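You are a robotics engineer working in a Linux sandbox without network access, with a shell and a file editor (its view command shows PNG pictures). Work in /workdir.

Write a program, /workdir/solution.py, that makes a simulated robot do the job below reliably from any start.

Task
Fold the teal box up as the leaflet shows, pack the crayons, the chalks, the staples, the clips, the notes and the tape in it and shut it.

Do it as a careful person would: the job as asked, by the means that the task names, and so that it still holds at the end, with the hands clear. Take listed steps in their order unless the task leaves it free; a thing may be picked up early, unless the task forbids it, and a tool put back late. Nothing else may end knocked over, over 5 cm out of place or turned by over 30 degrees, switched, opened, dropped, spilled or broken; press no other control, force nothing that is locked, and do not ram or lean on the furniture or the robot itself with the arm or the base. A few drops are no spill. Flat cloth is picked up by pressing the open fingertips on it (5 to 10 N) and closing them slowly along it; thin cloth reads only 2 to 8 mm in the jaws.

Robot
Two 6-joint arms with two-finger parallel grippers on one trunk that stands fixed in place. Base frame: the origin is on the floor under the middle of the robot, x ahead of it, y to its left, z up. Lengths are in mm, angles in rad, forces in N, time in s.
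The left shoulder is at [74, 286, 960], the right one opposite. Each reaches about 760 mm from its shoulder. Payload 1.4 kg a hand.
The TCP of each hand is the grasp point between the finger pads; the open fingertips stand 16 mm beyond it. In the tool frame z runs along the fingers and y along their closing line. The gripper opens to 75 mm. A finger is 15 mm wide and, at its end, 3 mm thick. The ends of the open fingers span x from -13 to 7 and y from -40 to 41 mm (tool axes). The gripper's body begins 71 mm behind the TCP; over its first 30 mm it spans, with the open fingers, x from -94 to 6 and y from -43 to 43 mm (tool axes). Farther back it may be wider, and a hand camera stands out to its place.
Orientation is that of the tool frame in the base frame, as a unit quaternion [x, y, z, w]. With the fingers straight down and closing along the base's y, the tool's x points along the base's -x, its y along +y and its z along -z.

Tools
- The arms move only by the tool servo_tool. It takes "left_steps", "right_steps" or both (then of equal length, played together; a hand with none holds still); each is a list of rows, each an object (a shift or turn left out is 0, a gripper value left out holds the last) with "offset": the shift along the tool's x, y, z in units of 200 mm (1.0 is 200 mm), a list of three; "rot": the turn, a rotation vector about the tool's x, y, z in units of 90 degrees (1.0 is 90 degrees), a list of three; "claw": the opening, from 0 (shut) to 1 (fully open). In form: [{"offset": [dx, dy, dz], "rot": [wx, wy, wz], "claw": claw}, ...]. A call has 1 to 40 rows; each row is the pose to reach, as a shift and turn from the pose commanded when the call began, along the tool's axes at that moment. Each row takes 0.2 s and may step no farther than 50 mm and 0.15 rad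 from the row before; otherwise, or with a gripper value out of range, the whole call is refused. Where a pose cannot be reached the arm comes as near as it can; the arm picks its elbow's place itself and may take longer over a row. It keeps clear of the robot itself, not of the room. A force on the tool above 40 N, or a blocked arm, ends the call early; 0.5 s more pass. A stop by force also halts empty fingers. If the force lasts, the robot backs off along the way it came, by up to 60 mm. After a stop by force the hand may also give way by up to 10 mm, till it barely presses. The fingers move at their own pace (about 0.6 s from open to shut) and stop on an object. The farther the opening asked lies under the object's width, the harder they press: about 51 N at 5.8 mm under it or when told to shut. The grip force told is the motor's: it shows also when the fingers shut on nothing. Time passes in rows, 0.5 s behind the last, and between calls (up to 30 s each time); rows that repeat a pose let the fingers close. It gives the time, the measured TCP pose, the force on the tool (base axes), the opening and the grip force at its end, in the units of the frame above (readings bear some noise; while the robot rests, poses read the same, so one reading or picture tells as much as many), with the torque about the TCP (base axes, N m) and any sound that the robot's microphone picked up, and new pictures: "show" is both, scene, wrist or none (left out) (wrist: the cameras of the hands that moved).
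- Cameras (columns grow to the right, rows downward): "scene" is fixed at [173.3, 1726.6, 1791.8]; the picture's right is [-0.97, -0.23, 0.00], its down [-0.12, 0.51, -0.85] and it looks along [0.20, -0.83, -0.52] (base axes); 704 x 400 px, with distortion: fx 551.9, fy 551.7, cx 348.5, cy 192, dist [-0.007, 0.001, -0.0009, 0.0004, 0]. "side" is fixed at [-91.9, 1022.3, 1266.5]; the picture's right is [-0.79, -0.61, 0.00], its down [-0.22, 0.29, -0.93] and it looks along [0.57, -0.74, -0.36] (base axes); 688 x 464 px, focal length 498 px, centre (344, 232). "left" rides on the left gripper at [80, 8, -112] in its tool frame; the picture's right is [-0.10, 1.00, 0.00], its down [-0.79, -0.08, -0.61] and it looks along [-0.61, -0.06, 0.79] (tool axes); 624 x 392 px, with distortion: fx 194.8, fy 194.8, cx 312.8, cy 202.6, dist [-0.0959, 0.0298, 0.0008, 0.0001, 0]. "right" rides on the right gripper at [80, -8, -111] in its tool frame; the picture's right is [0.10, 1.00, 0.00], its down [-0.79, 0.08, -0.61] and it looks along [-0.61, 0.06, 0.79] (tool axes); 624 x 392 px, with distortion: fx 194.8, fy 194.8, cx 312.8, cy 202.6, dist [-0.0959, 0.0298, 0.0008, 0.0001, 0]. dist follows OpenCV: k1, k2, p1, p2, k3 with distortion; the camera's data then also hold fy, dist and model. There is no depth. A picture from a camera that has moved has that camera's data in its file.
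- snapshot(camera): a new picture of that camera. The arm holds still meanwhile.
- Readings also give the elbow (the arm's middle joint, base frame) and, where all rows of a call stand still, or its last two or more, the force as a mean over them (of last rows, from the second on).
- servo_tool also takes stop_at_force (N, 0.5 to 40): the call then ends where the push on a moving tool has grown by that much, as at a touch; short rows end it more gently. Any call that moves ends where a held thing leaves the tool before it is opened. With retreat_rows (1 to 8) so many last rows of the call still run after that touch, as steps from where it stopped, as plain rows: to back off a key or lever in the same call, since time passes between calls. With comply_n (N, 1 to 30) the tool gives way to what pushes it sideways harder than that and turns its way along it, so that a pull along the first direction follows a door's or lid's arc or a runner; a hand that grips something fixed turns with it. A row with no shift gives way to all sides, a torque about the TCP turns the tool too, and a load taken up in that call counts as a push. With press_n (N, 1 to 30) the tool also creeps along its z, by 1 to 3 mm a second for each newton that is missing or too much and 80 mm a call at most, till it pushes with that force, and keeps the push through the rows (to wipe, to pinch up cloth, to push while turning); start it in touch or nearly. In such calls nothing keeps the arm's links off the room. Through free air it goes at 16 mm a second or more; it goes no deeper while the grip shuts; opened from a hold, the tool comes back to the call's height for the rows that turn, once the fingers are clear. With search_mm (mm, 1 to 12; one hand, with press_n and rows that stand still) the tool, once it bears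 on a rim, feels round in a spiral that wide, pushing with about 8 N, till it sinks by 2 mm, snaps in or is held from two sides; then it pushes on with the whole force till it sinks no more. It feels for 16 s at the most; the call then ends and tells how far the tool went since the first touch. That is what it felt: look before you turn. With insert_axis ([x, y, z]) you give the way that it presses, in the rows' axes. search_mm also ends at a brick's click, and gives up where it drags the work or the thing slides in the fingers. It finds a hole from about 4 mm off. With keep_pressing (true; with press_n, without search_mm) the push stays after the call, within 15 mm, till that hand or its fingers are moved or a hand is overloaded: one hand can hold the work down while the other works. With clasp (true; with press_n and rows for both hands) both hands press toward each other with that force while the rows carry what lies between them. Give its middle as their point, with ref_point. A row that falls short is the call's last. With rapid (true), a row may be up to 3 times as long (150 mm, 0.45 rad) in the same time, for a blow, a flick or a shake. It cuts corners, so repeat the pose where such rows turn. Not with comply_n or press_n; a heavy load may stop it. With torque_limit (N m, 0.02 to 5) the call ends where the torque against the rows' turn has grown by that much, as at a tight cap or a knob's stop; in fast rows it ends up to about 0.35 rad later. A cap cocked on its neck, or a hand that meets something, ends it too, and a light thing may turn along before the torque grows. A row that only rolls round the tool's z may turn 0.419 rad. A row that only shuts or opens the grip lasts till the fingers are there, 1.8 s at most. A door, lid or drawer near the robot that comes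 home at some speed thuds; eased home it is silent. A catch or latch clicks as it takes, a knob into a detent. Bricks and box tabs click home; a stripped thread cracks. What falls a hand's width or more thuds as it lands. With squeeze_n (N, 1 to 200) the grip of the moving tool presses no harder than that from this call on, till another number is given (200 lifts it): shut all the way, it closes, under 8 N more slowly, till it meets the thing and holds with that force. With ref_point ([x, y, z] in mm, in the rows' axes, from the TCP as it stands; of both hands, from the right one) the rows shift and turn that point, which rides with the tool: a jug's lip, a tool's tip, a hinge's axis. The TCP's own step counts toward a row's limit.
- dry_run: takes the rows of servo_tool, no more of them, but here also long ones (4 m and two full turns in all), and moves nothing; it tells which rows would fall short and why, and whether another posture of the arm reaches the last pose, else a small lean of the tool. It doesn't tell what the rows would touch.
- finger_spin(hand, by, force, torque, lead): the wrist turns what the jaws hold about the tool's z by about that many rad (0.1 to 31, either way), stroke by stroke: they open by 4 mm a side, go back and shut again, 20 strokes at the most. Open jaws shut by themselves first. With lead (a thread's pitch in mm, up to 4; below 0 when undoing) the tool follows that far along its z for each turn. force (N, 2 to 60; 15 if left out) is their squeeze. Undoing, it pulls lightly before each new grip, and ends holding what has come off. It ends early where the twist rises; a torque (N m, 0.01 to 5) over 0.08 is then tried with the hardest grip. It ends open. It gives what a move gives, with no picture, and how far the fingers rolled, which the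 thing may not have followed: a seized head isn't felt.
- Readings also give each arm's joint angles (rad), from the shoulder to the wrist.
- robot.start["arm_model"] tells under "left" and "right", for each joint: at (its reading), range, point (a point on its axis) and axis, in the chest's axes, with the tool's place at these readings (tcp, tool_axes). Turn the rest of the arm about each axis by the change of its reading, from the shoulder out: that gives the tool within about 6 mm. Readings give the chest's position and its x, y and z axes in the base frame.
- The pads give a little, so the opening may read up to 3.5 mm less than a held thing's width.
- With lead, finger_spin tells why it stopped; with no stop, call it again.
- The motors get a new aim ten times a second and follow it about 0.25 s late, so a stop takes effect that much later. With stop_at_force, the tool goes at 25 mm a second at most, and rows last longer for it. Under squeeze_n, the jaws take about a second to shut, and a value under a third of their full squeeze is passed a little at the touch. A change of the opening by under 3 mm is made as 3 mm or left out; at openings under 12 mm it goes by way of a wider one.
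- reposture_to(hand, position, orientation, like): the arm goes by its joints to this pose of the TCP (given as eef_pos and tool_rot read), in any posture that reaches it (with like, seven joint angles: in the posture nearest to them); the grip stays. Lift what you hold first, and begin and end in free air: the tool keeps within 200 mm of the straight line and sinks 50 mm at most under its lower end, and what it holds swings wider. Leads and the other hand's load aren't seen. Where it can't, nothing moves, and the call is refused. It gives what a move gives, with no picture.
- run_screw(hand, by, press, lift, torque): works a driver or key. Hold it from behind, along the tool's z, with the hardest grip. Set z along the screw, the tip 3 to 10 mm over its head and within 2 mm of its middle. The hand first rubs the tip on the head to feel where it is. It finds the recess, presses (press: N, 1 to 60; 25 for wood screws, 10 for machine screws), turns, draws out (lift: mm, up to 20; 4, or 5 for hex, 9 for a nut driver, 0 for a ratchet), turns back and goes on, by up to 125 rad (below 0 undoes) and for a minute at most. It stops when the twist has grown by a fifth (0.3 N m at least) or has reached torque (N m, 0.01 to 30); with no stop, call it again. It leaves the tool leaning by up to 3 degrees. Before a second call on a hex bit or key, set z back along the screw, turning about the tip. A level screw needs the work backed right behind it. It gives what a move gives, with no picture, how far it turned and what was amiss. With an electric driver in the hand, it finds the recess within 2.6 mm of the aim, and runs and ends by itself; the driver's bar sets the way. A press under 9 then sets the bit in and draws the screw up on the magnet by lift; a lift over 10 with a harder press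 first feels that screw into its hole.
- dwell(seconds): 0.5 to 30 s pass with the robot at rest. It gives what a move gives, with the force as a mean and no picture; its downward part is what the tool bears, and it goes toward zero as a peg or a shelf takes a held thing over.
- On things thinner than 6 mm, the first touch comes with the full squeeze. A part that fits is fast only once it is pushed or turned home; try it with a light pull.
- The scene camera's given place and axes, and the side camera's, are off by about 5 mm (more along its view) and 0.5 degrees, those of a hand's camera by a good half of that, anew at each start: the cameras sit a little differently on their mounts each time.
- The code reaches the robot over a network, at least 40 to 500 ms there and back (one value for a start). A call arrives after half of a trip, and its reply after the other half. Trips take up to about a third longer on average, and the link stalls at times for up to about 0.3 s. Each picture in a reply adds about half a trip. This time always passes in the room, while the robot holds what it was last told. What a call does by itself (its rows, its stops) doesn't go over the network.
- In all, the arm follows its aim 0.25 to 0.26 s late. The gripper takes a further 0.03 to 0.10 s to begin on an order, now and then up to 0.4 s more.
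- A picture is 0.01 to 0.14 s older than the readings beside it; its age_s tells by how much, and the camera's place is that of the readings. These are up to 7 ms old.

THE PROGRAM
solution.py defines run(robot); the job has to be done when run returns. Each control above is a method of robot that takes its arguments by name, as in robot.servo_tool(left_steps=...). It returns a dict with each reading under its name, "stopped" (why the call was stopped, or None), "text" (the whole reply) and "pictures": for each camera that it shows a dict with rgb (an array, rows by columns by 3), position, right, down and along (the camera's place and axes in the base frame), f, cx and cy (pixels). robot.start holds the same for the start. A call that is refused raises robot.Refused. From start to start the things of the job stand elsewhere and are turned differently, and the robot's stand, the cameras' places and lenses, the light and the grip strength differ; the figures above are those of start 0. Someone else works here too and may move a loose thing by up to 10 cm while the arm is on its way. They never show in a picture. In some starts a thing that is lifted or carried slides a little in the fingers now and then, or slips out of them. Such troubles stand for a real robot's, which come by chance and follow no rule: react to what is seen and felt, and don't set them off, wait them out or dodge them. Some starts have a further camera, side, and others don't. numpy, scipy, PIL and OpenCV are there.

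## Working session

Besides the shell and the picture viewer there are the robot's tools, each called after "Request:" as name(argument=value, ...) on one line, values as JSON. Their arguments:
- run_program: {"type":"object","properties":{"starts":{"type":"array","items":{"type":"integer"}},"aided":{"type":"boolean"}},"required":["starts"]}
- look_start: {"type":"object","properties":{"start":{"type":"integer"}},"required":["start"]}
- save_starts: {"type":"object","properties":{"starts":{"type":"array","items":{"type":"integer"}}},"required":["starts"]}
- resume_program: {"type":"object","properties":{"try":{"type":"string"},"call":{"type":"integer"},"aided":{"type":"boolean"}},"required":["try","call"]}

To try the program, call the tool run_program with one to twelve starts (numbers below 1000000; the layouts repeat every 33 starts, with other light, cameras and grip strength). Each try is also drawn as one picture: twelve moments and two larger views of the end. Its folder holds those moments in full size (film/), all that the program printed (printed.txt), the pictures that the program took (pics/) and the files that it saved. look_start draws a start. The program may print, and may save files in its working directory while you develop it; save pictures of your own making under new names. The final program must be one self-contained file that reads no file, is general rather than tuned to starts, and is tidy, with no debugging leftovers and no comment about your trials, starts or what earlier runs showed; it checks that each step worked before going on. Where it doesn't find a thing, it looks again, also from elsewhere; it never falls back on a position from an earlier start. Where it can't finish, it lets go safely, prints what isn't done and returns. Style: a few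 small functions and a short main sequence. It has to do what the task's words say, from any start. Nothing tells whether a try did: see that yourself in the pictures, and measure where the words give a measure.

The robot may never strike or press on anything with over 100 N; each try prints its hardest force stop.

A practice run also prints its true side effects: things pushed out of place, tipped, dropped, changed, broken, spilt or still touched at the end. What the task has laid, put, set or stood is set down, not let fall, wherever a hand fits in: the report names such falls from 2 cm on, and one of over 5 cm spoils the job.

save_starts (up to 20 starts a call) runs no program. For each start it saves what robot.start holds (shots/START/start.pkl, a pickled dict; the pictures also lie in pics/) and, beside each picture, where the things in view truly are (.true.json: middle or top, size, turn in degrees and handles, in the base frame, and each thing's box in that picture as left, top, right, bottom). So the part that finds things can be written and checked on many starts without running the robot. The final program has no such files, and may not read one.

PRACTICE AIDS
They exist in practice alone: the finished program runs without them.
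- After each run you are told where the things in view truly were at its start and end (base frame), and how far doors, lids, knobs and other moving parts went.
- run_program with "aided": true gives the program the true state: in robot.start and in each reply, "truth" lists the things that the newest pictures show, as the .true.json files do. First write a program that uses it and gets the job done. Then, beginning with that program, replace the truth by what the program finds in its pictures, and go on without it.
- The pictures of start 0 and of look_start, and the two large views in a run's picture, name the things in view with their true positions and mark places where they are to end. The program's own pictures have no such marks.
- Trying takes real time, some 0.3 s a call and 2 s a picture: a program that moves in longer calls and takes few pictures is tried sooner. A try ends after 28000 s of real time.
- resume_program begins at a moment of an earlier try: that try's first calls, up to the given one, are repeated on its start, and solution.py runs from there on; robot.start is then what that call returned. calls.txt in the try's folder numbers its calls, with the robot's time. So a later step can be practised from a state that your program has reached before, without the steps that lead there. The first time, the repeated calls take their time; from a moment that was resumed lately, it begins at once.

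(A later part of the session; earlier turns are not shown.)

```bash
cd /workdir; cat src/c_things.py src/d_arm.py
```

```text
# ---------------------------------------------------------------- the things to pack and how they are seen

# A thing's frame lies in the middle of its bottom, with x along its length.  Its slot is where that goes in the box.
Thing = collections.namedtuple('Thing', 'size hue slot')
THINGS = {'crayons': Thing((75, 48, 18), 20, (-60, 0, 3)), 'chalks': Thing((75, 44, 18), 267, (0, 0, 3)),
          'staples': Thing((62, 34, 17), 224, (-60, 0, 21)), 'clips': Thing((56, 38, 18), 0, (0, 0, 21)),
          'notes': Thing((50, 50, 18), 51, (60, 0, 3)), 'tape': Thing((43, 43, 18), 339, (60, 0, 21))}
BOARD = TABLE + 12


def corners_of(name):
    length, width, height = THINGS[name].size
    rim = np.array(cos_sin(np.arange(0, 360, 15))).T if name == 'tape' else np.array([(1, 1), (1, -1), (-1, -1), (-1, 1)])
    return np.array([(x * length / 2, y * width / 2, z) for x, y in rim for z in (0, height)])


def patches(view, name):
    """The outlines of the patches of a thing's colour."""
    off = abs(wrap(view.hue - THINGS[name].hue))
    mask = np.uint8((off < (5.5 if name == 'notes' else 9)) & (view.colour > 0.25) & (view.value > 0.22))
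    mask = cv2.morphologyEx(mask, cv2.MORPH_OPEN, np.ones((2, 2), np.uint8), anchor=(0, 0))
    count, parts = cv2.connectedComponents(cv2.dilate(mask, np.ones((7, 7), np.uint8)))
    found = [np.argwhere((parts == part) & (mask > 0))[:, ::-1] for part in range(1, count)]
    return [cv2.convexHull(np.int32(pixels))[:, 0] for pixels in found if len(pixels) >= 40]


def fit_thing(view, name, patch, level):
    """The frame of a thing standing at this level that fits a patch best, and by how many mm it misses."""
    directions, rays = np.array(cos_sin(np.arange(0, 360, 10))), view.rays(patch)
    towards = unit(unit(rays).mean(0))
    facing = rot(unit(np.cross(Z, towards)) * np.arccos(towards[2]))
    middle = view.on_plane([patch.mean(0)], level + 9)[0]
    distance = norm(middle - view.pose[:3, 3])

    def extents(points):
        points = points @ facing
        return distance * (points[:, :2] / points[:, 2:] @ directions).max(0)

    def frame_of(x):
        return shift(x[0], x[1], level) @ turn(Z, x[2])

    def misses(x):
        return extents(apply(inv(view.pose) @ frame_of(x), corners_of(name))) - extents(rays)

    best = min((least_squares(misses, [*middle[:2], yaw], max_nfev=12) for yaw in (0, 60, 120)), key=lambda fit: fit.cost)
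    return np.sqrt(np.mean(best.fun ** 2)), frame_of(best.x)


def locate(views, name, level):
    """The frame of a thing that stands at this level, by the view that shows it best, or None."""
    fits = [fit_thing(view, name, patch, level) for view in views for patch in patches(view, name)
            if norm(view.on_plane([patch.mean(0)], level)[0] - [450, 0, TABLE]) < 600]
    miss, frame = min(fits, key=lambda fit: fit[0], default=(np.inf, None))
    trace(None, None, f'locate {name} {miss:.1f} {None if frame is None else place_of(frame).round()} {np.sort([f[0] for f in fits])[:5]}')
    return frame if miss < 4.5 else None
# ---------------------------------------------------------------- the arms

JOINTS = [0, 1, 3, 4, 5, 6]
STIFFNESS = np.array([80, 80, 80, 10, 10, 10]) * 1e3         # N mm per rad
STICTION = np.array([4.5, 13, 10, 9, 7.5, 7.5]) / 1e3        # rad by which a joint trails its command
PLATFORM_FRONT, PLATFORM_LEVELS = 140, (845, 905)             # what the arms stand on
FINGER_END, JAWS = 16.0, 75.0
FINGER_OUTLINE = np.array([(-27.1, 0, -28), (-6.8, 0, -2), (5.2, 0, 0), (5.2, 3.1, 0), (5, 5.6, -14), (5, 8.7, -30)])
FINGER = np.array([(x, y, z) for xs, ys, z in (((-7, 5), (0, 3), 0), ((-70, 6), (0, 20), -76)) for x in xs for y in ys])
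BODY = np.array(list(itertools.product((-94, 8), (-45, 45), (-74, -150))))
CAMERA = np.array(list(itertools.product((55, 105), (-30, 30), (-111, -151))))
HAND_BALLS = np.array([(-44, 0, -185), (-10, 0, -115), (-60, 0, -115), (80, 0, -130), (-30, 0, -70), (-12, 0, -35), (0, 0, -8)])
RADII = np.array([60, 60, 60, 52, 52, 52, 38, 42, 22, 9])
CUBE = np.array(list(itertools.product((-1, 1), repeat=3)))

Aim = collections.namedtuple('Aim', 'pose gap push', defaults=(None, None, (0, 0, 0)))


def hand_parts(gap):
    """The corners of the fingers, the gripper's body and the camera, in the frame of the fingertips."""
    return [(FINGER + Y * gap / 2) * [1, side, 1] for side in (1, -1)] + [BODY, CAMERA]


def pointing(point, yaw, pitch=0, roll=0):
    """The fingertips at a point, pointing down and by pitch toward yaw."""
    return pose(Rotation.from_euler('ZYZ', [yaw, 180 - pitch, roll], degrees=True).as_matrix(), point)


class Arm:
    """One arm: its kinematics, what was learnt of its errors and what it was last told.  Poses are the fingertips'."""

    def __init__(self, start, name):
        model = start['arm_model'][name]
        chest = np.round(start['chest position'], -1)
        self.name = name
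        self.axes, self.pivots = unit(np.array(model['axis'])[JOINTS]), np.array(model['point'])[JOINTS] + chest
        self.twists = [np.vstack([np.c_[np.cross(np.eye(3), axis), np.cross(pivot, axis)], np.zeros(4)])
                       for axis, pivot in zip(self.axes, self.pivots)]
        self.sign = np.sign(self.axes[0, 2])
        self.rest = np.array(model['at'])[JOINTS]
        self.low, self.high = np.array(model['range'])[JOINTS].T
        tool = Rotation.from_matrix(np.array(model['tool_axes']).T).as_matrix()
        self.home = pose(tool, model['tcp'] + chest) @ shift(0, 0, FINGER_END)
        self.shoulder = np.r_[self.pivots[0, :2], self.pivots[1, 2]]
        self.offsets = np.zeros(6)
        self.gap = JAWS
        self.note(start)
        self.restart(start)
        self.lens = View(start['pictures'][name])
        self.mount = inv(self.command @ shift(0, 0, FINGER_END)) @ self.lens.pose
        self.hide_hand(self.lens)

    def note(self, reply):
        self.read = np.array(reply[self.name + '_joint angles'])[JOINTS]
        self.opening = reply[self.name + '_opening']
        self.force = np.array(reply[self.name + '_wrist_force'])

    def restart(self, reply):
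        """Go on from the measured pose, as the robot does after a stop."""
        self.command = pose(Rotation.from_quat(reply[self.name + '_tool_rot']).as_matrix(), reply[self.name + '_eef_pos'])
        self.joints, self.lead, self.push = self.read, np.zeros(6), np.zeros(3)
        self.goal = self.tip()

    def links(self, joints):
        """How each link has moved from where it was at the start."""
        angles = np.moveaxis(joints - self.rest, -1, 0)[..., None, None]
        turns = [np.eye(4) + np.sin(angle) * twist + (1 - np.cos(angle)) * (twist @ twist)
                 for twist, angle in zip(self.twists, angles)]
        return list(itertools.accumulate(turns, np.matmul))

    def tip(self, joints=None):
        return self.links((self.read if joints is None else joints) + self.offsets)[-1] @ self.home

    def solve(self, poses):
        """The joints for each of the poses, and how much room each leaves to the arm's limits (rad)."""
        sign, upper, fore, bend = self.sign, 264.0, 252.2, 0.2402
        across, along = poses[..., :3, 0], poses[..., :3, 2]
        wrist = poses[..., :3, 3] - 44 * across - (166.4 + FINGER_END) * along - self.shoulder
        out = unit(wrist * [1, 1, 0])
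        slope = np.arctan2((along * out).sum(-1), along[..., 2]) % (2 * np.pi)
        normal = out * np.cos(slope)[..., None] - Z * np.sin(slope)[..., None]
        radius = norm(wrist[..., :2], axis=-1) - 20 - 74 * np.sin(slope)
        height = wrist[..., 2] - 74 * np.cos(slope)
        stretch = (radius ** 2 + height ** 2 - upper ** 2 - fore ** 2) / (2 * upper * fore)
        elbow = np.arccos(np.clip(stretch, -1, 1))
        lift = np.arctan2(radius, height) - np.arctan2(fore * np.sin(elbow), upper + fore * np.cos(elbow))
        roll = np.arctan2((across * np.cross(along, normal)).sum(-1), (across * normal).sum(-1))
        joints = np.stack([sign * np.arctan2(out[..., 1], out[..., 0]), lift, elbow + bend, slope - lift - elbow - bend,
                           np.arccos(sign * (along * np.cross(Z, out)).sum(-1)), sign * roll], -1) - self.offsets
        room = np.minimum(joints - self.low, self.high - joints).min(-1)
        return joints, np.minimum(room, 2 * (0.98 - stretch))

    def told(self, poses, down):
        """Where the fingertips are told to go, so that they bear down with this force in each of the poses."""
        joints = self.solve(poses)[0]
        return self.tip(joints + self.give(joints, -down * Z)) if down else poses

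    def room(self, poses, down=0):
        """The room that each pose leaves to the arm's limits and, when it bears down, to the platform."""
        x, _, z = np.moveaxis(spots_at(self.told(poses, down), HAND_BALLS), -1, 0)
        free = np.hypot(np.maximum(x - PLATFORM_FRONT, 0), np.maximum(abs(z - 830) - 30, 0)) - np.maximum(RADII[3:], 37)
        return np.minimum(self.solve(poses)[1], (free.min(-1) - 32) / 100)

    def balls(self, poses):
        """The middles of the balls that stand for the forearm and the hand, in each of the poses."""
        swing, lift, elbow = np.moveaxis(self.solve(poses)[0][..., :3, None], -2, 0)
        out = np.cos(swing) * X + np.sin(swing) * Y * self.sign
        start = self.shoulder + out * (20 + 264 * np.sin(lift)) + Z * 264 * np.cos(lift)
        along = out * np.sin(lift + elbow - 0.24) + Z * np.cos(lift + elbow - 0.24)
        return np.concatenate([start[..., None, :] + along[..., None, :] * [[0], [125], [250]], spots_at(poses, HAND_BALLS)], -2)

    def nearest(self, target):
        """The joints for a pose, the hand leaning and rolling just as much as it takes to get there."""
        leans = np.radians(np.r_[0:70:0.25, 0:-50:-0.25])
        poses = np.repeat(target[None], len(leans), 0)
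        side = unit(np.cross(target[:3, 3] - self.shoulder, Z))
        poses[:, :3, :3] = Rotation.from_rotvec(np.outer(leans, side)).as_matrix() @ target[:3, :3]
        for _ in range(2):
            roll = self.solve(poses)[0][:, 5]
            excess = (roll - np.clip(roll, self.low[5] + 0.04, self.high[5] - 0.04)) * self.sign
            poses[:, :3, :3] = poses[:, :3, :3] @ Rotation.from_rotvec(np.outer(-excess, Z)).as_matrix()
        joints, room = self.solve(poses)
        return np.clip(joints[np.argmin(abs(leans) + 1e3 * np.maximum(0.02 - room, 0))], self.low, self.high)

    def line(self, aims, step):
        """Rows of joints, gap and push that go straight from aim to aim, by step mm at a time."""
        rows = []
        for target, gap, push in aims:
            target, push = self.goal if target is None else target, np.array(push, float)
            self.gap = self.gap if gap is None else gap
            distance, angle = apart(self.goal, target)
            count = int(np.ceil(max(distance / step, angle / min(7, 0.6 * step), norm(push - self.push) / 3, 1)))
            rows += [(self.nearest(blend(self.goal, target, part)), self.gap, self.push + (push - self.push) * part)
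                     for part in np.arange(1, count + 1) / count]
            self.goal, self.push = target, push
        return rows

    def swing(self, target, gap=None):
        """Rows that go to a pose joint by joint, never lower than at either end."""
        ends = np.array([self.nearest(self.goal), self.nearest(target)])
        self.goal, self.push, self.gap = self.tip(ends[1]), np.zeros(3), self.gap if gap is None else gap
        heights = [self.tip(joints)[2, 3] for joints in ends]
        count = int(np.ceil(max(apart(self.tip(ends[0]), self.goal)[0] / 35, np.ptp(ends, axis=0).max() / 0.11, 1)))
        rows = []
        for part in np.arange(1, count + 1) / count:
            joints = ends[0] + (ends[1] - ends[0]) * part
            sag = heights[0] + (heights[1] - heights[0]) * part - self.tip(joints)[2, 3]
            rows.append((self.nearest(shift(0, 0, sag) @ self.tip(joints)) if sag > 1 else joints, self.gap, self.push))
        return rows

    def give(self, joints, push):
        """How far the soft joints give under a push, short of where the robot would take the arm for blocked."""
        links = self.links(joints)
        point = links[-1][..., :3, :] @ self.home[:, 3]
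        slopes = np.stack([np.cross(link[..., :3, :3] @ axis, point - link[..., :3, :] @ np.r_[pivot, 1])
                           for link, axis, pivot in zip(links, self.axes, self.pivots)], -2)
        bend = slopes @ push / STIFFNESS
        return bend * np.minimum(1, 101 / np.maximum(norm(bend[..., None, :] @ slopes, axis=-1), 1))

    def order(self, joints, push):
        """The pose to command so that the soft joints come to these angles and press with this force."""
        self.lead = np.clip(self.lead + 3 * (joints - self.joints), -STICTION, STICTION)
        self.joints = joints
        asked = joints + self.lead + self.give(joints, push)
        return self.links(np.clip(asked, self.low + 0.006, self.high - 0.006))[-1] @ self.home @ shift(0, 0, -FINGER_END)

    def strained(self, aim):
        """Where the fingertips are with this aim, and where they are told to go so as to push."""
        joints = self.nearest(aim.pose)
        return self.tip(joints), self.tip(joints + self.give(joints, aim.push))

    def hide_hand(self, view):
        for corners in hand_parts(self.opening)[:3]:
            view.hide(view.project(apply(inv(self.mount), corners)))

    def view(self, picture):
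        """The hand camera's picture, placed by the corrected kinematics and with the robot itself masked."""
        view = View(picture)
        view.pose = self.tip() @ self.mount
        self.hide_hand(view)
        pixels = np.argwhere(view.clear[::8, ::8])[:, ::-1] * 8
        for height in (level for level in PLATFORM_LEVELS if level < view.pose[2, 3]):
            for x, y in pixels[view.on_plane(pixels, height)[:, 0] < PLATFORM_FRONT]:
                view.clear[max(y - 6, 0):y + 7, max(x - 6, 0):x + 7] = 0
        return view

    def fit_mount(self, views):
        """Correct the camera's place on the hand by where the open fingers show in these pictures."""
        dark = -np.mean([view.rgb.max(2) for view in views], 0)
        corners = FINGER_OUTLINE + Y * self.opening / 2
        pieces = [(a + (b - a) * part, unit(b - a)) for a, b in zip(corners, corners[1:])
                  for part in (np.linspace(0.15, 0.85, 6) if norm(b - a) > 5 else [0.5])]
        points, along = (np.vstack([part, part * [1, -1, 1]]) for part in map(np.array, zip(*pieces)))
        points, along, change = apply(inv(self.mount), points), along @ self.mount[:3, :3], np.zeros(3)
        outward = np.cross(unit(points), along) * np.repeat([-1, 1], len(pieces))[:, None]
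        for reach in (12, 8, 4, 2):
            pixels, normals = views[0].outline(points - change, along, outward)
            edges, fall = find_edges(dark, pixels, normals, reach)
            change = settle(lambda x: ((views[0].project(points - x) - edges) * normals).sum(1)[fall > 6],
                            change, np.full(3, 4.0), reach / 8)[0]
        self.mount = self.mount @ shift(*change)


class Rig:
    """Both arms, moved through the robot's calls."""

    def __init__(self, robot):
        self.robot = robot
        self.left, self.right = self.arms = [Arm(robot.start, name) for name in ('left', 'right')]
        self.clicks = 0

    def note(self, reply):
        self.clicks += reply['text'].count('click')
        for arm in self.arms:
            arm.note(reply)

    def other(self, arm):
        return self.right if arm is self.left else self.left

    def play(self, tracks, **options):
        """Play each arm's rows together."""
        count = max(map(len, tracks.values()))
        orders, last = [], {arm: arm.command for arm in tracks}
        for index in range(count):
            rows = {arm: rows[min(index, len(rows) - 1)] for arm, rows in tracks.items()}
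            ahead = {arm: arm.order(joints, push) for arm, (joints, _, push) in rows.items()}
            pieces = 1 + int(max(max(np.divide(apart(last[arm], ahead[arm]), (48, 8.2))) for arm in tracks))
            orders += [{arm: (blend(last[arm], ahead[arm], (k + 1) / pieces), rows[arm][1]) for arm in tracks}
                       for k in range(pieces)]
            last = ahead
        for index in range(0, len(orders), 40):
            batch, steps = orders[index:index + 40], {}
            for arm in tracks:
                moves = [(inv(arm.command) @ order[arm][0], order[arm][1]) for order in batch]
                steps[arm.name + '_steps'] = [
                    {'offset': list(move[:3, 3] / 200), 'rot': list(rotvec(move[:3, :3]) / (np.pi / 2)),
                     'claw': float(np.clip(gap / JAWS, 0, 1))} for move, gap in moves]
                arm.command = batch[-1][arm][0]
            reply = self.robot.servo_tool(**steps, **options)
            self.note(reply)
            stopped = 'now the measured one' in reply['text']
            for arm in self.arms if stopped else ():
                arm.restart(reply)
            if stopped or 'out of reach' in reply['text']:
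                raise Stopped

    def anchor(self, arm):
        """Tell the arm its whole pose anew: after a stop it is not known exactly what it aims at."""
        self.note(self.robot.reposture_to(
            hand=arm.name, position=list(arm.command[:3, 3]), like=list(np.insert(arm.read, 2, 0)),
            orientation=list(Rotation.from_matrix(arm.command[:3, :3]).as_quat())))

    def move(self, arm, aims, step=25, **options):
        self.play({arm: arm.line(aims, step)}, **options)

    def wait(self, seconds):
        self.note(self.robot.dwell(seconds=seconds))

    def picture(self, arm):
        """What a hand's camera sees once the arm has come to rest."""
        self.wait(0.5)
        view, other = arm.view(self.robot.snapshot(camera=arm.name)['pictures'][arm.name]), self.other(arm)
        parts = [apply(other.tip(), corners) for corners in hand_parts(other.opening)]
        parts += [middle + radius * 0.9 * CUBE for middle, radius in zip(other.balls(other.tip()), RADII[:5])]
        for corners in (apply(inv(view.pose), corners) for corners in parts):
            if corners[:, 2].min() > 10:
                view.hide(view.project(corners))
        return view
```

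```bash
cd /workdir; cat src/e_look.py src/e_map.py
```

```text
# ---------------------------------------------------------------- looking at the box

GLANCES = [(5, 0), (25, 0), (10, 60), (10, -60)]             # the hand's pitch and roll when it looks at the box


class Job(Rig):
    """The rig with what is known of the box and its surroundings."""

    def __init__(self, robot):
        super().__init__(robot)
        self.frame = on_table(400, 200, -90)
        self.angles = dict.fromkeys(NAMES, 0.0)
        self.things, self.misfit = {}, np.zeros(len(NAMES))
        self.edge, self.clearing, self.airspace = None, None, None

    def local(self, arm):
        """An arm's fingertips in the box frame."""
        return inv(self.frame) @ arm.tip()

    def panel(self, name, changes={}):
        """A panel's pose in the box frame, with some angles changed."""
        return panel_frames({**self.angles, **changes})[NAMES.index(name)]

    def rim(self, changes={}):
        return carried(panel_frames({**self.angles, **changes})[RIM_PANEL], RIM_POINT)

    def raised(self, but=(), changes={}):
        """Points on the rims of the panels that stand off the table, in the box frame."""
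        wanted = (self.rim(changes)[:, 2] > 8) & ~np.isin(RIM_PANEL, [NAMES.index(name) for name in but])
        return np.vstack([self.rim(changes)[wanted][::2], -Z * 1e3])

    def travel(self, arm, target, gap=None):
        """Go to a pose, by way of a height at which the hand clears the box unless it is near."""
        top = 0 if max(apart(arm.goal, target)) < 20 else TABLE + max(self.rim()[:, 2].max(), 40) + 35
        start, end = (shift(0, 0, max(top - spot[2, 3], 0)) @ spot for spot in (arm.goal, target))
        self.play({arm: arm.line([Aim(start)], 35) + arm.swing(end, gap) + arm.line([Aim(target)], 35)})

    def aims(self, poses, gap=None, down=0):
        return [Aim(self.frame @ local, gap, -down * Z) for local in poses]

    def from_shoulder(self, arm, point, pitch=0, roll=0):
        """The pose in the box frame at a point of it, leaning away from the arm's shoulder."""
        return pointing(point, heading(point - apply(inv(self.frame), arm.shoulder)), pitch, roll)


def measure(job, arm, view, guesses=({},), scores=0, tilt=1.0):
    """Fit the box to a view, which adds to the scores of the guesses at its angles; gives them if it shows well."""
    pivot, place, unsure = job.local(arm)[:3, 3], place_of(job.frame), list(guesses[0])
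    loose = {name: 4 if name in unsure else 2 for name in NAMES if name in unsure or 4 < abs(job.angles[name]) != 90}
    for patch in (patch for name in THINGS for patch in patches(view, name)):
        view.hide(patch, 4)
    for attempt in range(2):
        if attempt:
            around = itertools.product(range(-120, 121, 30), range(-120, 121, 30), range(-36, 37, 12))
            place = search_box([view], job.angles, place + np.array(list(around)))[0]
        frame = fit_box(view, on_table(*place), job.angles, {}, (24, 16, 8), pivot, tilt, unsure)[0]
        frame, angles, _, _ = fit_box(view, frame, job.angles, loose, (8, 4), pivot, tilt, unsure)
        total = scores + (evidence(view, frame, angles, guesses) if unsure else np.zeros(1))
        angles.update(guesses[total.argmax()])
        frame, angles, spread, share = fit_box(view, on_table(*place_of(frame)), angles, loose, (8, 6, 4, 2), pivot, tilt)
        wrong, seen = Coverage(view, frame, angles).mismatch(angles)
        if share - 4 * wrong / seen > 0.55 and spread[3:6].max() < 4:
            job.frame, job.angles = frame, angles
            return total
    panels, _, pixels, normals = visible_rim(view, inv(view.pose) @ frame @ panel_frames(angles))
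    job.misfit += np.bincount(panels, 1.0 - 2 * teal_edges(view, pixels, normals, 2)[1], len(NAMES))


def viewpoint(job, arm, guesses, visited):
    """A new pose of the hand from which much of the box shows, and the rim of the panel in question tells its angle."""
    name = next(iter(guesses[0]), 'floor')
    middle = job.rim()[np.isin(RIM_PANEL, NAMES.index(name))].mean(0) * [0.8, 0.8, 0]
    height = max(job.rim(guess)[:, 2].max() for guess in (guesses[0], guesses[len(guesses) // 2], guesses[-1])) + 60
    poses = job.frame @ np.array([job.from_shoulder(arm, middle + [x, y, max(height, 140 + 12 * len(visited))], pitch, roll)
                                  for x in (-90, 0, 90) for y in (-90, 0, 90) for pitch, roll in GLANCES])
    bent = panel_frames({**job.angles, name: job.angles[name] + 8 * (name != 'floor')})

    def worth(hand):
        camera, eye = inv(hand @ arm.mount) @ job.frame, apply(inv(job.frame) @ hand, arm.mount[:3, 3])
        panels, flat, pixels, normals = visible_rim(arm.lens, camera @ panel_frames(job.angles))
        shifts = abs(((arm.lens.project(carried((camera @ bent)[panels], flat)) - pixels) * normals).sum(1))
        likeness = max([(unit(eye - middle) @ unit(before - middle)) for before in visited], default=0)
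        return (np.sqrt(np.minimum(shifts[panels == NAMES.index(name)] / 4, 1).sum()) + 0.3 * np.sqrt(len(panels))
                - apart(arm.goal, hand)[1] / 100 - 60 * max(likeness - 0.88, 0)), eye

    hardship = strain(arm.room(poses)) + 3 * intrusion(job, poses)
    best = max(poses[hardship <= hardship.min() + 6], key=lambda hand: worth(hand)[0])
    visited.append(worth(best)[1])
    return best


def examine(job, arm, guesses=({},), patient=True):
    """Look from one place after another till the box shows, and two pictures or more agree on a guess at its angles."""
    scores, shown, visited = np.zeros(len(guesses)), 0, []
    firsts = np.array([next(iter(guess.values()), 0) for guess in guesses])
    job.angles.update(guesses[len(guesses) // 2])
    job.misfit = np.zeros(len(NAMES))
    for attempt in range(6):
        job.travel(arm, viewpoint(job, arm, guesses, visited))
        total = measure(job, arm, job.picture(arm), guesses, scores)
        if total is not None:
            scores, shown = total, shown + 1
            rivals = scores[abs(firsts - firsts[scores.argmax()]) > 10]
            trace(job, None, f'evidence {firsts[scores.argmax()]:.0f} by {scores.max() - rivals.max(initial=-999):.0f}')
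            if not len(rivals) or shown > 1 and scores.max() - rivals.max() > 20:
                return
        elif attempt == 2 and patient and not shown:
            name = NAMES[job.misfit[1:].argmax() + 1]
            examine(job, arm, outcomes(job, name, -48 * ('ear' in name), 108), False)
            if name in guesses[0]:
                return
    require(shown, 'the box was lost from sight')


def outcomes(job, name, low, high):
    """Guesses at a panel's angle.  A side that was pressed far over has pushed its unfolded ears outward."""
    ears = [ear for ear in NAMES if PANELS[ear][0] == name and name in SIDES and job.angles[ear] < 8]
    return [{name: angle, **dict.fromkeys(ears, splay)} for angle in np.arange(low, high + 1, 4.0)
            for splay in ((0, -12, -24, -36, -48) if ears and angle > 74 else (0,))]


def look(job, arm):
    """Measure the box from where the hand is, or else from above; tells by how much it was off there."""
    here, before = arm.goal[:3, 3], job.frame
    if measure(job, arm, job.picture(arm)) is None:
        examine(job, arm)
    return norm(apply(job.frame @ inv(before), here) - here)


def hover(job, arm, local, gap, height=60):
    """Bring the hand over a pose in the box frame, measuring the box from there till it stays put."""
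    for _ in range(4):
        job.travel(arm, job.frame @ shift(0, 0, height) @ local, gap)
        if look(job, arm) < 12:
            return job.travel(arm, job.frame @ shift(0, 0, height) @ local, gap)
    raise Failed('the box does not lie still')


def park(job, arm):
    side = np.sign(arm.shoulder[1])
    spot = pointing(arm.shoulder + [210, 90 * side, -20], 20 * side)
    if apart(arm.goal, spot)[0] > 20:
        job.travel(arm, spot)


def recover(job):
    """After a stop: let go, raise the hands that are near the box, and tell each arm its pose anew."""
    for arm in job.arms:
        rise = max(TABLE + 150 - arm.goal[2, 3], 0)
        for aims in ([Aim(None, min(arm.opening + 25, JAWS))] * 3, [Aim(shift(0, 0, rise) @ arm.goal)]) if rise else ():
            with contextlib.suppress(Stopped):
                job.move(arm, aims, squeeze_n=200)
    for arm in job.arms:
        job.anchor(arm)


def find_blank(job):
    """Find the flat blank in the first pictures, or else in new ones from above the table."""
    pictures = job.robot.start['pictures']
    views = [arm.view(pictures[arm.name]) for arm in job.arms]
    views += [View(picture) for name, picture in pictures.items() if name not in ('left', 'right')]
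    places = list(itertools.product(range(250, 650, 50), range(-400, 500, 50), range(0, 360, 20)))
    for yaw in (-25, 0, -50, None):
        place, cover = search_box(views, job.angles, places)
        if cover > 0.4:
            job.frame = on_table(*place)
            return
        if yaw is not None:
            job.travel(job.left, pointing(job.left.shoulder + apply(turn(Z, yaw), [330, 0, 40]), yaw, 25))
            views = [job.picture(job.left)]
    raise Failed('the box was not found')


def calibrate(job):
    """Learn both cameras' mounts and both arms' joint offsets from pictures of the flat blank."""
    seen = []
    for arm, side in zip(job.arms, (1, -1)):
        views = []
        for back, height, pitch, roll in ((0, 170, 15, 0), (20, 110, 10, 60), (0, 100, 40, 10), (60, 120, 10, -60)):
            point = np.maximum(job.frame[:3, 3], [400, -np.inf, 0]) + Z * height
            point = apply(inv(job.frame), point + back * unit((arm.shoulder - point) * [1, 1, 0]))
            job.travel(arm, job.frame @ job.from_shoulder(arm, point, pitch, roll * side), JAWS)
            views.append(job.picture(arm))
            if measure(job, arm, views[-1], tilt=4) is not None:
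                seen.append((arm, arm.read, inv(job.frame) @ views[-1].pose, place_of(job.frame)))
                job.frame = on_table(*place_of(job.frame))
        arm.fit_mount(views)
        park(job, arm)
    if any(sum(sight[0] is arm for sight in seen) < 2 for arm in job.arms):
        return False

    def misses(x):
        job.left.offsets, job.right.offsets = x[:6] / 20, x[6:12] / 20
        pairs = [(arm.tip(read), on_table(*x[12:]) @ camera @ inv(arm.mount)) for arm, read, camera, _ in seen]
        return np.concatenate([x[:12]] + [np.r_[(a - b)[:3, 3], 200 * rotvec(a[:3, :3] @ b[:3, :3].T)] for a, b in pairs])

    best = least_squares(misses, np.r_[np.zeros(12), seen[0][3]], loss='soft_l1', f_scale=2).x
    job.frame, worst = on_table(*best[12:]), abs(misses(best)[12:]).max()
    for arm in job.arms:
        arm.goal = arm.tip(arm.joints)
    return worst < 6
# ---------------------------------------------------------------- the table

MAP_CORNER, MAP_CELL, MAP_SHAPE = np.array([0, -600]), 4, (250, 350)
MAP_POINTS = np.dstack([*np.indices(MAP_SHAPE) * MAP_CELL + MAP_CORNER[:, None, None], np.full(MAP_SHAPE, TABLE)])


def survey(job):
    """Pictures of the whole table, from high above it."""
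    views = []
    for arm, looks in ((job.left, ((40, 25), (0, 0), (-15, 30))), (job.right, ((30, 0), (10, 30), (-20, 20)))):
        for yaw, pitch in looks:
            job.travel(arm, pointing(arm.shoulder + apply(turn(Z, yaw), [260 + 3 * pitch, 0, 40]), yaw, pitch), JAWS)
            views.append(job.picture(arm))
        park(job, arm)
    return views


def bare(view):
    """Where a picture shows something like the bare table: grey, bright and smooth."""
    shade = cv2.GaussianBlur(np.log(view.value + 0.1), (0, 0), 1.2)
    return (view.colour < 0.1) & (view.value > 0.6) & (np.hypot(*np.gradient(shade)) < 0.017)


def poll(views, masks):
    """For each spot of the table, the views' votes for and against its lying in their masks; near ones weigh most."""
    votes = np.zeros(MAP_SHAPE)
    for view, mask in zip(views, masks):
        points = apply(inv(view.pose), MAP_POINTS)
        weight = (unit(points)[..., 2] > 0.45) / norm(points, axis=-1) ** 2
        votes += weight * sample(np.where(mask, 1.0, -1.0) * view.clear, view.project(points), 0)
    return votes


def distances(mask):
    """How far each spot of the table is from those in a mask."""
    return cv2.distanceTransform(np.uint8(~mask), cv2.DIST_L2, 5) * MAP_CELL


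def map_table(job, views):
    """Find the table's front edge, and how far each spot is from all that stands round the box and from the leaflet."""
    votes = poll(views, map(bare, views))
    off_card = distances(owners(apply(inv(job.frame), MAP_POINTS).reshape(-1, 3)).reshape(MAP_SHAPE) < 255)
    share = ((votes > 0) & (off_card > 14)).sum(1) / np.maximum(((votes != 0) & (off_card > 14)).sum(1), 20)
    job.edge = MAP_POINTS[np.argmax(np.convolve(share > 0.5, np.ones(10), 'valid') == 10), 0, 0] - MAP_CELL
    free = (votes > 0) | (off_card <= 14) | (MAP_POINTS[..., 0] < job.edge + 28)
    free = distances(distances(~free) > 28) <= 28
    free = distances(distances(free) > 10) > 10
    parts = cv2.connectedComponents(np.uint8(free), connectivity=4)[1]
    drawings = distances((poll(views, [view.teal for view in views]) > 0) & (off_card > 35) & (MAP_POINTS[..., 0] > job.edge))
    job.clearing, job.airspace = distances(parts != parts[0, 0]), distances((parts != parts[0, 0]) & (drawings < 160))


def on_map(image, points):
    return map_coordinates(image, np.moveaxis(points[..., :2] - MAP_CORNER, -1, 0) / MAP_CELL, order=1, mode='nearest')


def intrusion(job, poses):
    """By how much the hand comes too near to the leaflet, which leans back, in each of these poses."""
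    balls = spots_at(poses, HAND_BALLS[[0, 2, 3, 4]])
    return np.maximum([105, 65, 50, 55] - on_map(job.airspace, balls - 0.45 * X * (balls[..., 2:] - TABLE)), 0).max(-1)
```

```bash
cd /workdir; cat src/f_plan.py src/g_fold.py
```

```text
# ---------------------------------------------------------------- choosing how to work, and where

# Ways to do a step: for each, its data, the hand's poses in the box frame and a penalty.  The footing must lie on
# the table.  Where the step takes two hands, the other one presses the box down at one of the held points.
# The working hand bears down with the given force.
Ways = collections.namedtuple('Ways', 'options poses penalties footing held down', defaults=(None, 0))

HOLD = 14
LEANS = np.array([turn(X, tilt) @ turn(Y, -pitch) @ turn(Z, roll)
                  for tilt in (0, -20, 20) for roll in (0, -45, 45) for pitch in (10, 25, 40)])


def clearance(poses, gap, points):
    """How far the hand stays from these points, and its body from the table, in each pose in the box frame."""
    parts = hand_parts(gap)
    room = spots_at(poses, np.vstack([parts[0][4:], parts[1][4:], *parts[2:]]))[..., 2].min(-1)
    local = (points - poses[..., None, :3, 3]) @ poses[..., :3, :3]
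    for part in parts:
        faces = np.unique(ConvexHull(part).equations.round(3), axis=0)
        room = np.minimum(room, (local @ faces[:, :3].T + faces[:, 3]).max(-1).min(-1))
    return room


def strain(room):
    return 40 * np.maximum(0.3 - room, 0) + 1e3 * np.maximum(0.08 - room, 0)


def arms_apart(first, second):
    """The room between two arms, for each set of balls of the first with each of the second."""
    count = first.shape[-2]
    a, b = (np.float32(balls).reshape(*balls.shape[:-3], -1, 3) for balls in (first, second))
    squares = (a * a).sum(-1)[..., None] + (b * b).sum(-1)[..., None, :] - 2 * a @ np.swapaxes(b, -1, -2)
    between = np.sqrt(abs(squares)).reshape(*first.shape[:-1], -1, count) - np.float32(RADII[:count])
    return (between.min(-1) - RADII[:count, None]).min(-2)


def holds(arm, frames, points, leans):
    """Poses in which an arm could press on these points of the box, for each of the frames."""
    spots = spots_at(frames, points)
    out = unit((spots - arm.shoulder) * [1, 1, 0])
    poses = np.tile(np.eye(4), (*spots.shape[:2], 1, 1))
    poses[..., :3, :] = np.stack([-out, np.cross(Z, out), 0 * out - Z, spots], -1)
    return (poses[:, :, None] @ leans).reshape(len(frames), -1, 4, 4)


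def costs(job, ways, frames):
    """The cost of each way for each arm, with the box in each of these frames."""
    poses = frames[:, None, None] @ ways.poses
    overhang = np.maximum(job.edge - spots_at(frames, ways.footing)[..., 0].min(1), 0)
    table = np.stack([strain(arm.room(poses, ways.down).min(2)) for arm in job.arms], 1) + ways.penalties
    reach = np.stack([norm(poses[..., :2, 3] - arm.shoulder[:2], axis=-1).max(2) for arm in job.arms], 1)
    table += np.maximum(reach - 450, 0) / 6 + 5 * overhang[:, None, None] + 3 * intrusion(job, poses).max(2)[:, None]
    for index, holder in enumerate(job.arms[::-1] if ways.held is not None else []):
        hopeful = table[:, index].min(1) <= max(table[:, index].min(), 150)
        spots = frames[hopeful, None] @ ways.held if ways.held.ndim == 3 else holds(holder, frames[hopeful], ways.held, LEANS[:3])
        theirs = job.arms[index].balls(poses[hopeful])[..., :7, :]
        between = np.min([arms_apart(holder.balls(holder.told(spots, down))[..., :7, :], theirs[:, :, end])
                          for down in (0, HOLD) for end in (0, -1)], 0)
        own = strain(holder.room(spots, HOLD)) + 30 * (1 + spots[..., 2, 2]) + 3 * intrusion(job, spots)
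        table[hopeful, index] += (own[..., None] + np.maximum(45 - between, 0)).min(1)
        table[~hopeful, index] += 300
    return table


def choose(job, ways):
    """The best arm and way where the box lies; the other arm is parked."""
    table = costs(job, ways, job.frame[None])[0]
    arm, way = np.unravel_index(table.argmin(), table.shape)
    park(job, job.arms[1 - arm])
    trace(job, job.arms[arm], f'choose {table.min():.0f}')
    return job.arms[arm], ways.options[way]


def best_hold(job, worker, aims, wanted, obstacles):
    """Of these poses for the other hand, the one that keeps best away from the obstacles and from the worker."""
    arm = job.other(worker)
    room = arm.room(wanted, HOLD)
    wanted = wanted[np.argsort(-room)[:max((room > 0).sum(), 10)]]
    both = np.array([arm.strained(Aim(spot, 0, -HOLD * Z)) for spot in wanted])
    theirs = worker.balls(np.array([worker.strained(aim) for aim in aims]))
    hands = np.min([arms_apart(arm.balls(poses), theirs[:, kind]).min(1)
                    for poses, kind in ((both[:, 0], 0), (both[:, 1], 1), (shift(0, 0, 70) @ both[:, 0], 0))], 0)
    walls = clearance(inv(job.frame) @ both[:, 0], 0, obstacles)
    room = arm.room(both).min(1)
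    walls = np.minimum(walls, 12) - intrusion(job, both[:, 0])
    best = (np.minimum(hands, 45) + 4 * walls - strain(room) - 20 * both[:, 0, 2, 2]).argmax()
    spot = inv(job.frame) @ both[best, 0]
    trace(job, arm, f'choose hold {spot[:3, 3]} {spot[:3, 2].round(2)} hands {hands[best]:.0f} walls {walls[best]:.0f} room {room[best]:.2f}')
    return spot


def press(job, arm, spot, gap=None, force=HOLD):
    """Come down gently on a spot of the box and bear on it."""
    job.move(arm, job.aims([shift(0, 0, 13) @ spot], gap), squeeze_n=200)
    job.move(arm, job.aims([shift(0, 0, -3) @ spot] * 2) + job.aims([spot], down=force), step=1.7)


def hold_floor(job, worker, aims, points):
    """Press the floor down at one of the points with the other hand."""
    arm = job.other(worker)
    spot = best_hold(job, worker, [Aim(worker.goal), *aims], holds(arm, job.frame[None], points, LEANS)[0], job.raised())
    job.travel(arm, job.frame @ shift(0, 0, 70) @ spot, 0)
    press(job, arm, spot)


def lift_off(job, arm):
    job.move(arm, [Aim(), Aim(shift(0, 0, 8) @ arm.goal), Aim(shift(0, 0, 100) @ arm.goal)])
    park(job, arm)


def pinch(point, direction, flip):
    """The jaws across the flat card, their tips at this point of it and pointing this way along it."""
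    along = np.r_[cos_sin(direction), 0]
    return pose(np.array([np.cross(flip * Z, along), flip * Z, along]).T, [*point, CARD / 2])


def side_grips(job, rows, depth):
    """Grips from above on the sides that stand up, and their penalties."""
    sides = {name: sign for name, sign in (('left side', -1), ('right side', 1)) if job.angles[name] > 50}
    grips = np.array([job.panel(name) @ pinch((sign * (152 - depth), y), 90 + sign * 90 + pitch, flip)
                      for name, sign in sides.items() for y in rows for pitch in range(-30, 31, 10) for flip in (1, -1)])
    return grips, 3 * np.maximum(8 - clearance(grips, 24, job.raised(sides)), 0)


def grasp(job, arm, grip, gap, force):
    """Close the jaws on a standing panel."""
    hover(job, arm, grip @ shift(0, 0, -45), gap, 25)
    job.move(arm, job.aims([grip @ shift(0, 0, -45), grip]), step=12)
    job.move(arm, job.aims([grip] * 4, 0), squeeze_n=force)
    if arm.opening < 0.8:
        raise Stopped


def release(job, arm, gap):
    back = arm.goal @ shift(0, 0, -45)
    job.move(arm, [Aim()] * 2 + [Aim(None, gap)] * 3 + [Aim(back), Aim(shift(0, 0, 45) @ back)], squeeze_n=200)


def crowding(job, frames):
    """By how much the box comes too near to other things, or to the robot, in each of these frames."""
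    rim = spots_at(frames, job.rim()[::6])
    return np.maximum(12 - np.minimum(on_map(job.clearing, rim), rim[..., 0] - 100).min(-1), 0)


def plan_carry(job, place):
    """An arm, a grip and a clear route by which the box slides to a place, if there are any."""
    start, parts = place_of(job.frame), np.linspace(0, 1, 13)
    change = np.r_[place[:2] - start[:2], wrap(place[2] - start[2])]
    grips, penalties = side_grips(job, (-30, 0, 30), 28)
    for bow in ((0, 0), (-50, 0), (0, 50), (-50, 50), (-100, 0), (0, -50)):
        route = np.array([on_table(*start + change * part + np.r_[bow, 0] * np.sin(np.pi * part)) for part in parts])
        rooms = np.array([arm.room(route[:, None] @ grips).min(0) for arm in job.arms])
        rooms -= intrusion(job, route[:, None] @ grips).max(0) / 50
        arm, grip = np.unravel_index((strain(rooms) + penalties + 30 * grips[:, 2, 2]).argmin(), rooms.shape)
        if rooms[arm, grip] > 0.02 and crowding(job, route).max() <= crowding(job, job.frame) + 1:
            return job.arms[arm], grips[grip], route


def carry(job, arm, grip, route):
    """Take the box by a side and slide it along a route."""
    park(job, job.other(arm))
    grasp(job, arm, grip, 30, 30)
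    job.move(arm, [Aim(shift(0, 0, 4) @ frame @ grip) for frame in route] + [Aim(route[-1] @ grip)], step=15)
    job.frame = route[-1]
    release(job, arm, 30)
    look(job, arm)


def arrange(job, steps, limit=14, urgent=1):
    """Unless the urgent first of these steps go well where the box lies, slide it to where all of them go best."""
    here = max(costs(job, ways, job.frame[None]).min() for ways in steps[:urgent])
    if here <= limit or max(map(job.angles.get, SIDES)) <= 50:
        return
    places = np.array(list(itertools.product(job.edge + np.arange(50, 320, 25), range(-60, 500, 35), range(-180, 180, 15))))
    frames = np.array([on_table(*place) for place in places])
    clear = (crowding(job, frames) == 0) & (spots_at(frames, [job.rim().mean(0)])[:, 0, 0] > job.edge + 70)
    places, frames = places[clear], frames[clear]
    each = np.array([np.concatenate([costs(job, ways, frames[index:index + 200]).min((1, 2))
                                     for index in range(0, len(frames), 200)]) for ways in steps])
    change = places - place_of(job.frame)
    worst = each[:urgent].max(0)
    total = worst + np.minimum(each, 2 * limit).sum(0) + norm(change[:, :2], axis=1) / 40 + abs(wrap(change[:, 2])) / 15
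    for index in np.argsort(total)[:150]:
        plan = worst[index] < here - 10 and plan_carry(job, places[index])
        if plan:
            trace(job, plan[0], f'arrange {here:.0f} -> {places[index]} {each[:, index].round()}')
            return carry(job, *plan)


def work_on(job, name, wanted, step, tries, gain=60):
    """Repeat a step till a panel rests at the wanted angle or beyond, looking after each time; tells whether it does."""
    for _ in range(tries):
        if job.angles[name] >= wanted:
            break
        try:
            step()
        except Stopped:
            recover(job)
        arm = min(job.arms, key=lambda arm: norm(job.local(arm)[:3, 3]))
        park(job, job.other(arm))
        before = job.angles[name]
        examine(job, arm, outcomes(job, name, max(before - 12, -60 * ('ear' in name)), min(before + gain, 108)))
        mark(job)
    return job.angles[name] >= wanted
# ---------------------------------------------------------------- creasing a flap with one hand

LEAN, NIP = 50, 9


class Crease:
    """A way for the jaws to stand across a hinge: one finger on the flat card, the other beyond the flap's edge."""

    def __init__(self, name, along, flip, pitch):
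        _, self.outward, distance, outline = PANELS[name]
        self.length = max(np.dot(outline, self.outward[:2])) - distance
        self.force = 2.1 * np.ptp(np.dot(outline, np.cross(Z, self.outward)[:2])) / self.length
        self.hinge = self.outward * distance + abs(np.cross(Z, self.outward)) * along
        self.name, self.flip, self.pitch = name, flip, pitch

    def pose(self, inside, lean, gap, height=0):
        """The inner fingertip this far inside the hinge, the hand leaning inward over it."""
        cos, sin = cos_sin(lean)
        span, across = self.outward * cos + Z * sin, self.flip * np.cross(self.outward, Z)
        along = self.outward * sin - Z * cos
        axes = np.array([across, np.cross(along, across), along]).T @ turn(Y, -self.pitch)[:3, :3]
        corner = axes[:, 0] * (5 if self.pitch > 0 else -7 if self.pitch < 0 else 0)
        return pose(axes, self.hinge - self.outward * inside + Z * (CARD + height) + span * gap / 2 - corner)

    def stance(self, inside, angle, depth):
        """The lean and the gap at which the outer finger holds the flap at this angle, its edge that far up the pad."""
        cos, sin = cos_sin(angle)
        edge = np.array([inside + self.length * cos, self.length * sin - CARD / 2])
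        face = edge - 9 * np.array([cos, sin]) + CARD / 2 * np.array([sin, -cos])
        lean = heading(edge) - np.degrees(np.arcsin(min(depth / norm(edge), 1)))
        lean = np.clip(min(max(lean, angle - 90), heading(face)), -3, LEAN)
        crossing = (inside * sin + CARD) / np.sin(np.radians(angle - lean)) if angle > 90 + lean else 0
        return lean, max(edge @ cos_sin(lean), crossing)


def crease_ways(job, name):
    middle = 200 if 'wing' in name else 0
    options = [Crease(name, middle + along, flip, pitch)
               for along in (-16, 16) for flip in (1, -1) for pitch in range(-15, 36, 5)]
    poses = np.array([[way.pose(20, lean, 50) for lean in (-3, LEAN)] for way in options])
    free = clearance(poses, 50, job.raised([name, *(other for other in NAMES if PANELS[other][0] == name)])).min(1)
    footing = [way.hinge + way.outward * reach for way in (options[0], options[-1]) for reach in (15, -60)]
    return Ways(options, poses, [abs(way.pitch) for way in options] + 10 * np.maximum(10 - free, 0), footing, down=27)


def stand(job, arm, way, inside, lean, gap, force):
    """Set the inner finger down on the card and press."""
    hover(job, arm, way.pose(inside, lean, gap), gap, 45)
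    press(job, arm, way.pose(inside, lean, gap), gap, force)


def let_go(job, arm, way, inside, held, free):
    """Let the flap spring back, going from one lean and gap to another about the inner finger, and lift the hand off."""
    stances = np.linspace(held, free, 6)[1:]
    job.move(arm, [Aim(job.frame @ way.pose(inside, lean, gap), gap, -6 * Z) for lean, gap in stances])
    job.move(arm, job.aims([way.pose(inside, *free, height) for height in (0, 6, 70)]))


def pry(job, arm, way, down=26):
    """Break a flat flap's crease: nip its cut edge against the finger on the card and rock the hand inward."""
    gap = way.length + NIP + 5.5
    stand(job, arm, way, NIP, -4, gap, down)
    job.move(arm, job.aims([way.pose(NIP, -4, gap - 5)] * 6, 0, down), squeeze_n=22)
    job.move(arm, job.aims([way.pose(NIP, lean, gap - 6) for lean in np.linspace(4, 32, 5)], 0, down))
    job.move(arm, job.aims([way.pose(NIP, LEAN, gap - 7)], 0, down), squeeze_n=2 * way.force)
    trace(job, arm, 'pry')
    let_go(job, arm, way, NIP, (LEAN, gap - 7), (10, JAWS))


def flatten(job, arm, way, inside, seconds, force=29):
    """With the outer fingertip on the flap that leans far over, press it down onto the card and let it up again."""
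    def aim(angle, force):
        cos, sin = cos_sin(angle)
        radius = min(way.length - 7, inside * cos_sin(48)[1] / cos_sin(228 - angle)[1])
        tip = radius * np.array([cos, sin]) + CARD / 2 * np.array([sin, -cos - 1]) + [inside, 0]
        return Aim(job.frame @ way.pose(inside, heading(tip), norm(tip)), norm(tip), -force * Z)

    job.move(arm, [aim(angle, force) for angle in (138, 144, 150, 156, 162, 168, 174, 174, 174)], step=8, squeeze_n=200)
    job.wait(seconds)
    trace(job, arm, 'flat')
    job.move(arm, [aim(angle, force) for angle, force in ((165, 20), (150, 14), (135, 12))], step=8)


def fold_over(job, arm, way, most, seconds=0, down=24):
    """Stand one finger on the card and carry the raised flap over with the other, like a pair of compasses."""
    start = job.angles[way.name]
    depth = 12 if start > 50 else min(way.length * cos_sin(start)[1], 30)
    inside = max(spot for spot in range(10, int(way.length) + 7) if way.stance(spot, start, depth)[1] < JAWS - 7)
    lean, gap = way.stance(inside, start, depth)
    most = min(most, LEAN + np.degrees(np.arccos(max((4 - inside * cos_sin(LEAN)[0]) / way.length, -1))))
    stand(job, arm, way, inside, lean, JAWS, down)
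    stances = [(lean, gap)] * 4 + [way.stance(inside, angle, depth) for angle in np.r_[start:most:6, [most] * 3]]
    job.move(arm, [Aim(job.frame @ way.pose(inside, lean, gap), max(gap - 4, 0), -down * Z)
                   for lean, gap in stances], squeeze_n=2.5 * way.force)
    trace(job, arm, f'fold {inside} {most:.0f} {stances[-1][0]:.0f} {stances[-1][1]:.0f}')
    if seconds:
        flatten(job, arm, way, inside, seconds)
    let_go(job, arm, way, inside, stances[-1], (max(lean, 3), JAWS))


def crease(job, name, wanted, later=(), tries=9):
    """Bend a flap of the flat card so far over that it comes to rest at the wanted angle."""
    def step():
        arrange(job, [crease_ways(job, flap) for flap in (name, *later)])
        arm, way = choose(job, crease_ways(job, name))
        trace(job, arm, f'choose way {way.flip} {way.pitch}')
        if job.angles[name] < 8:
            pry(job, arm, way)
        elif job.angles[name] <= 50:
            fold_over(job, arm, way, 117)
        else:
            fold_over(job, arm, way, 132 if wanted > 75 else 126, 0 if wanted < 75 else 3 if 'side' in name else 14)

    return work_on(job, name, wanted, step, tries)
```

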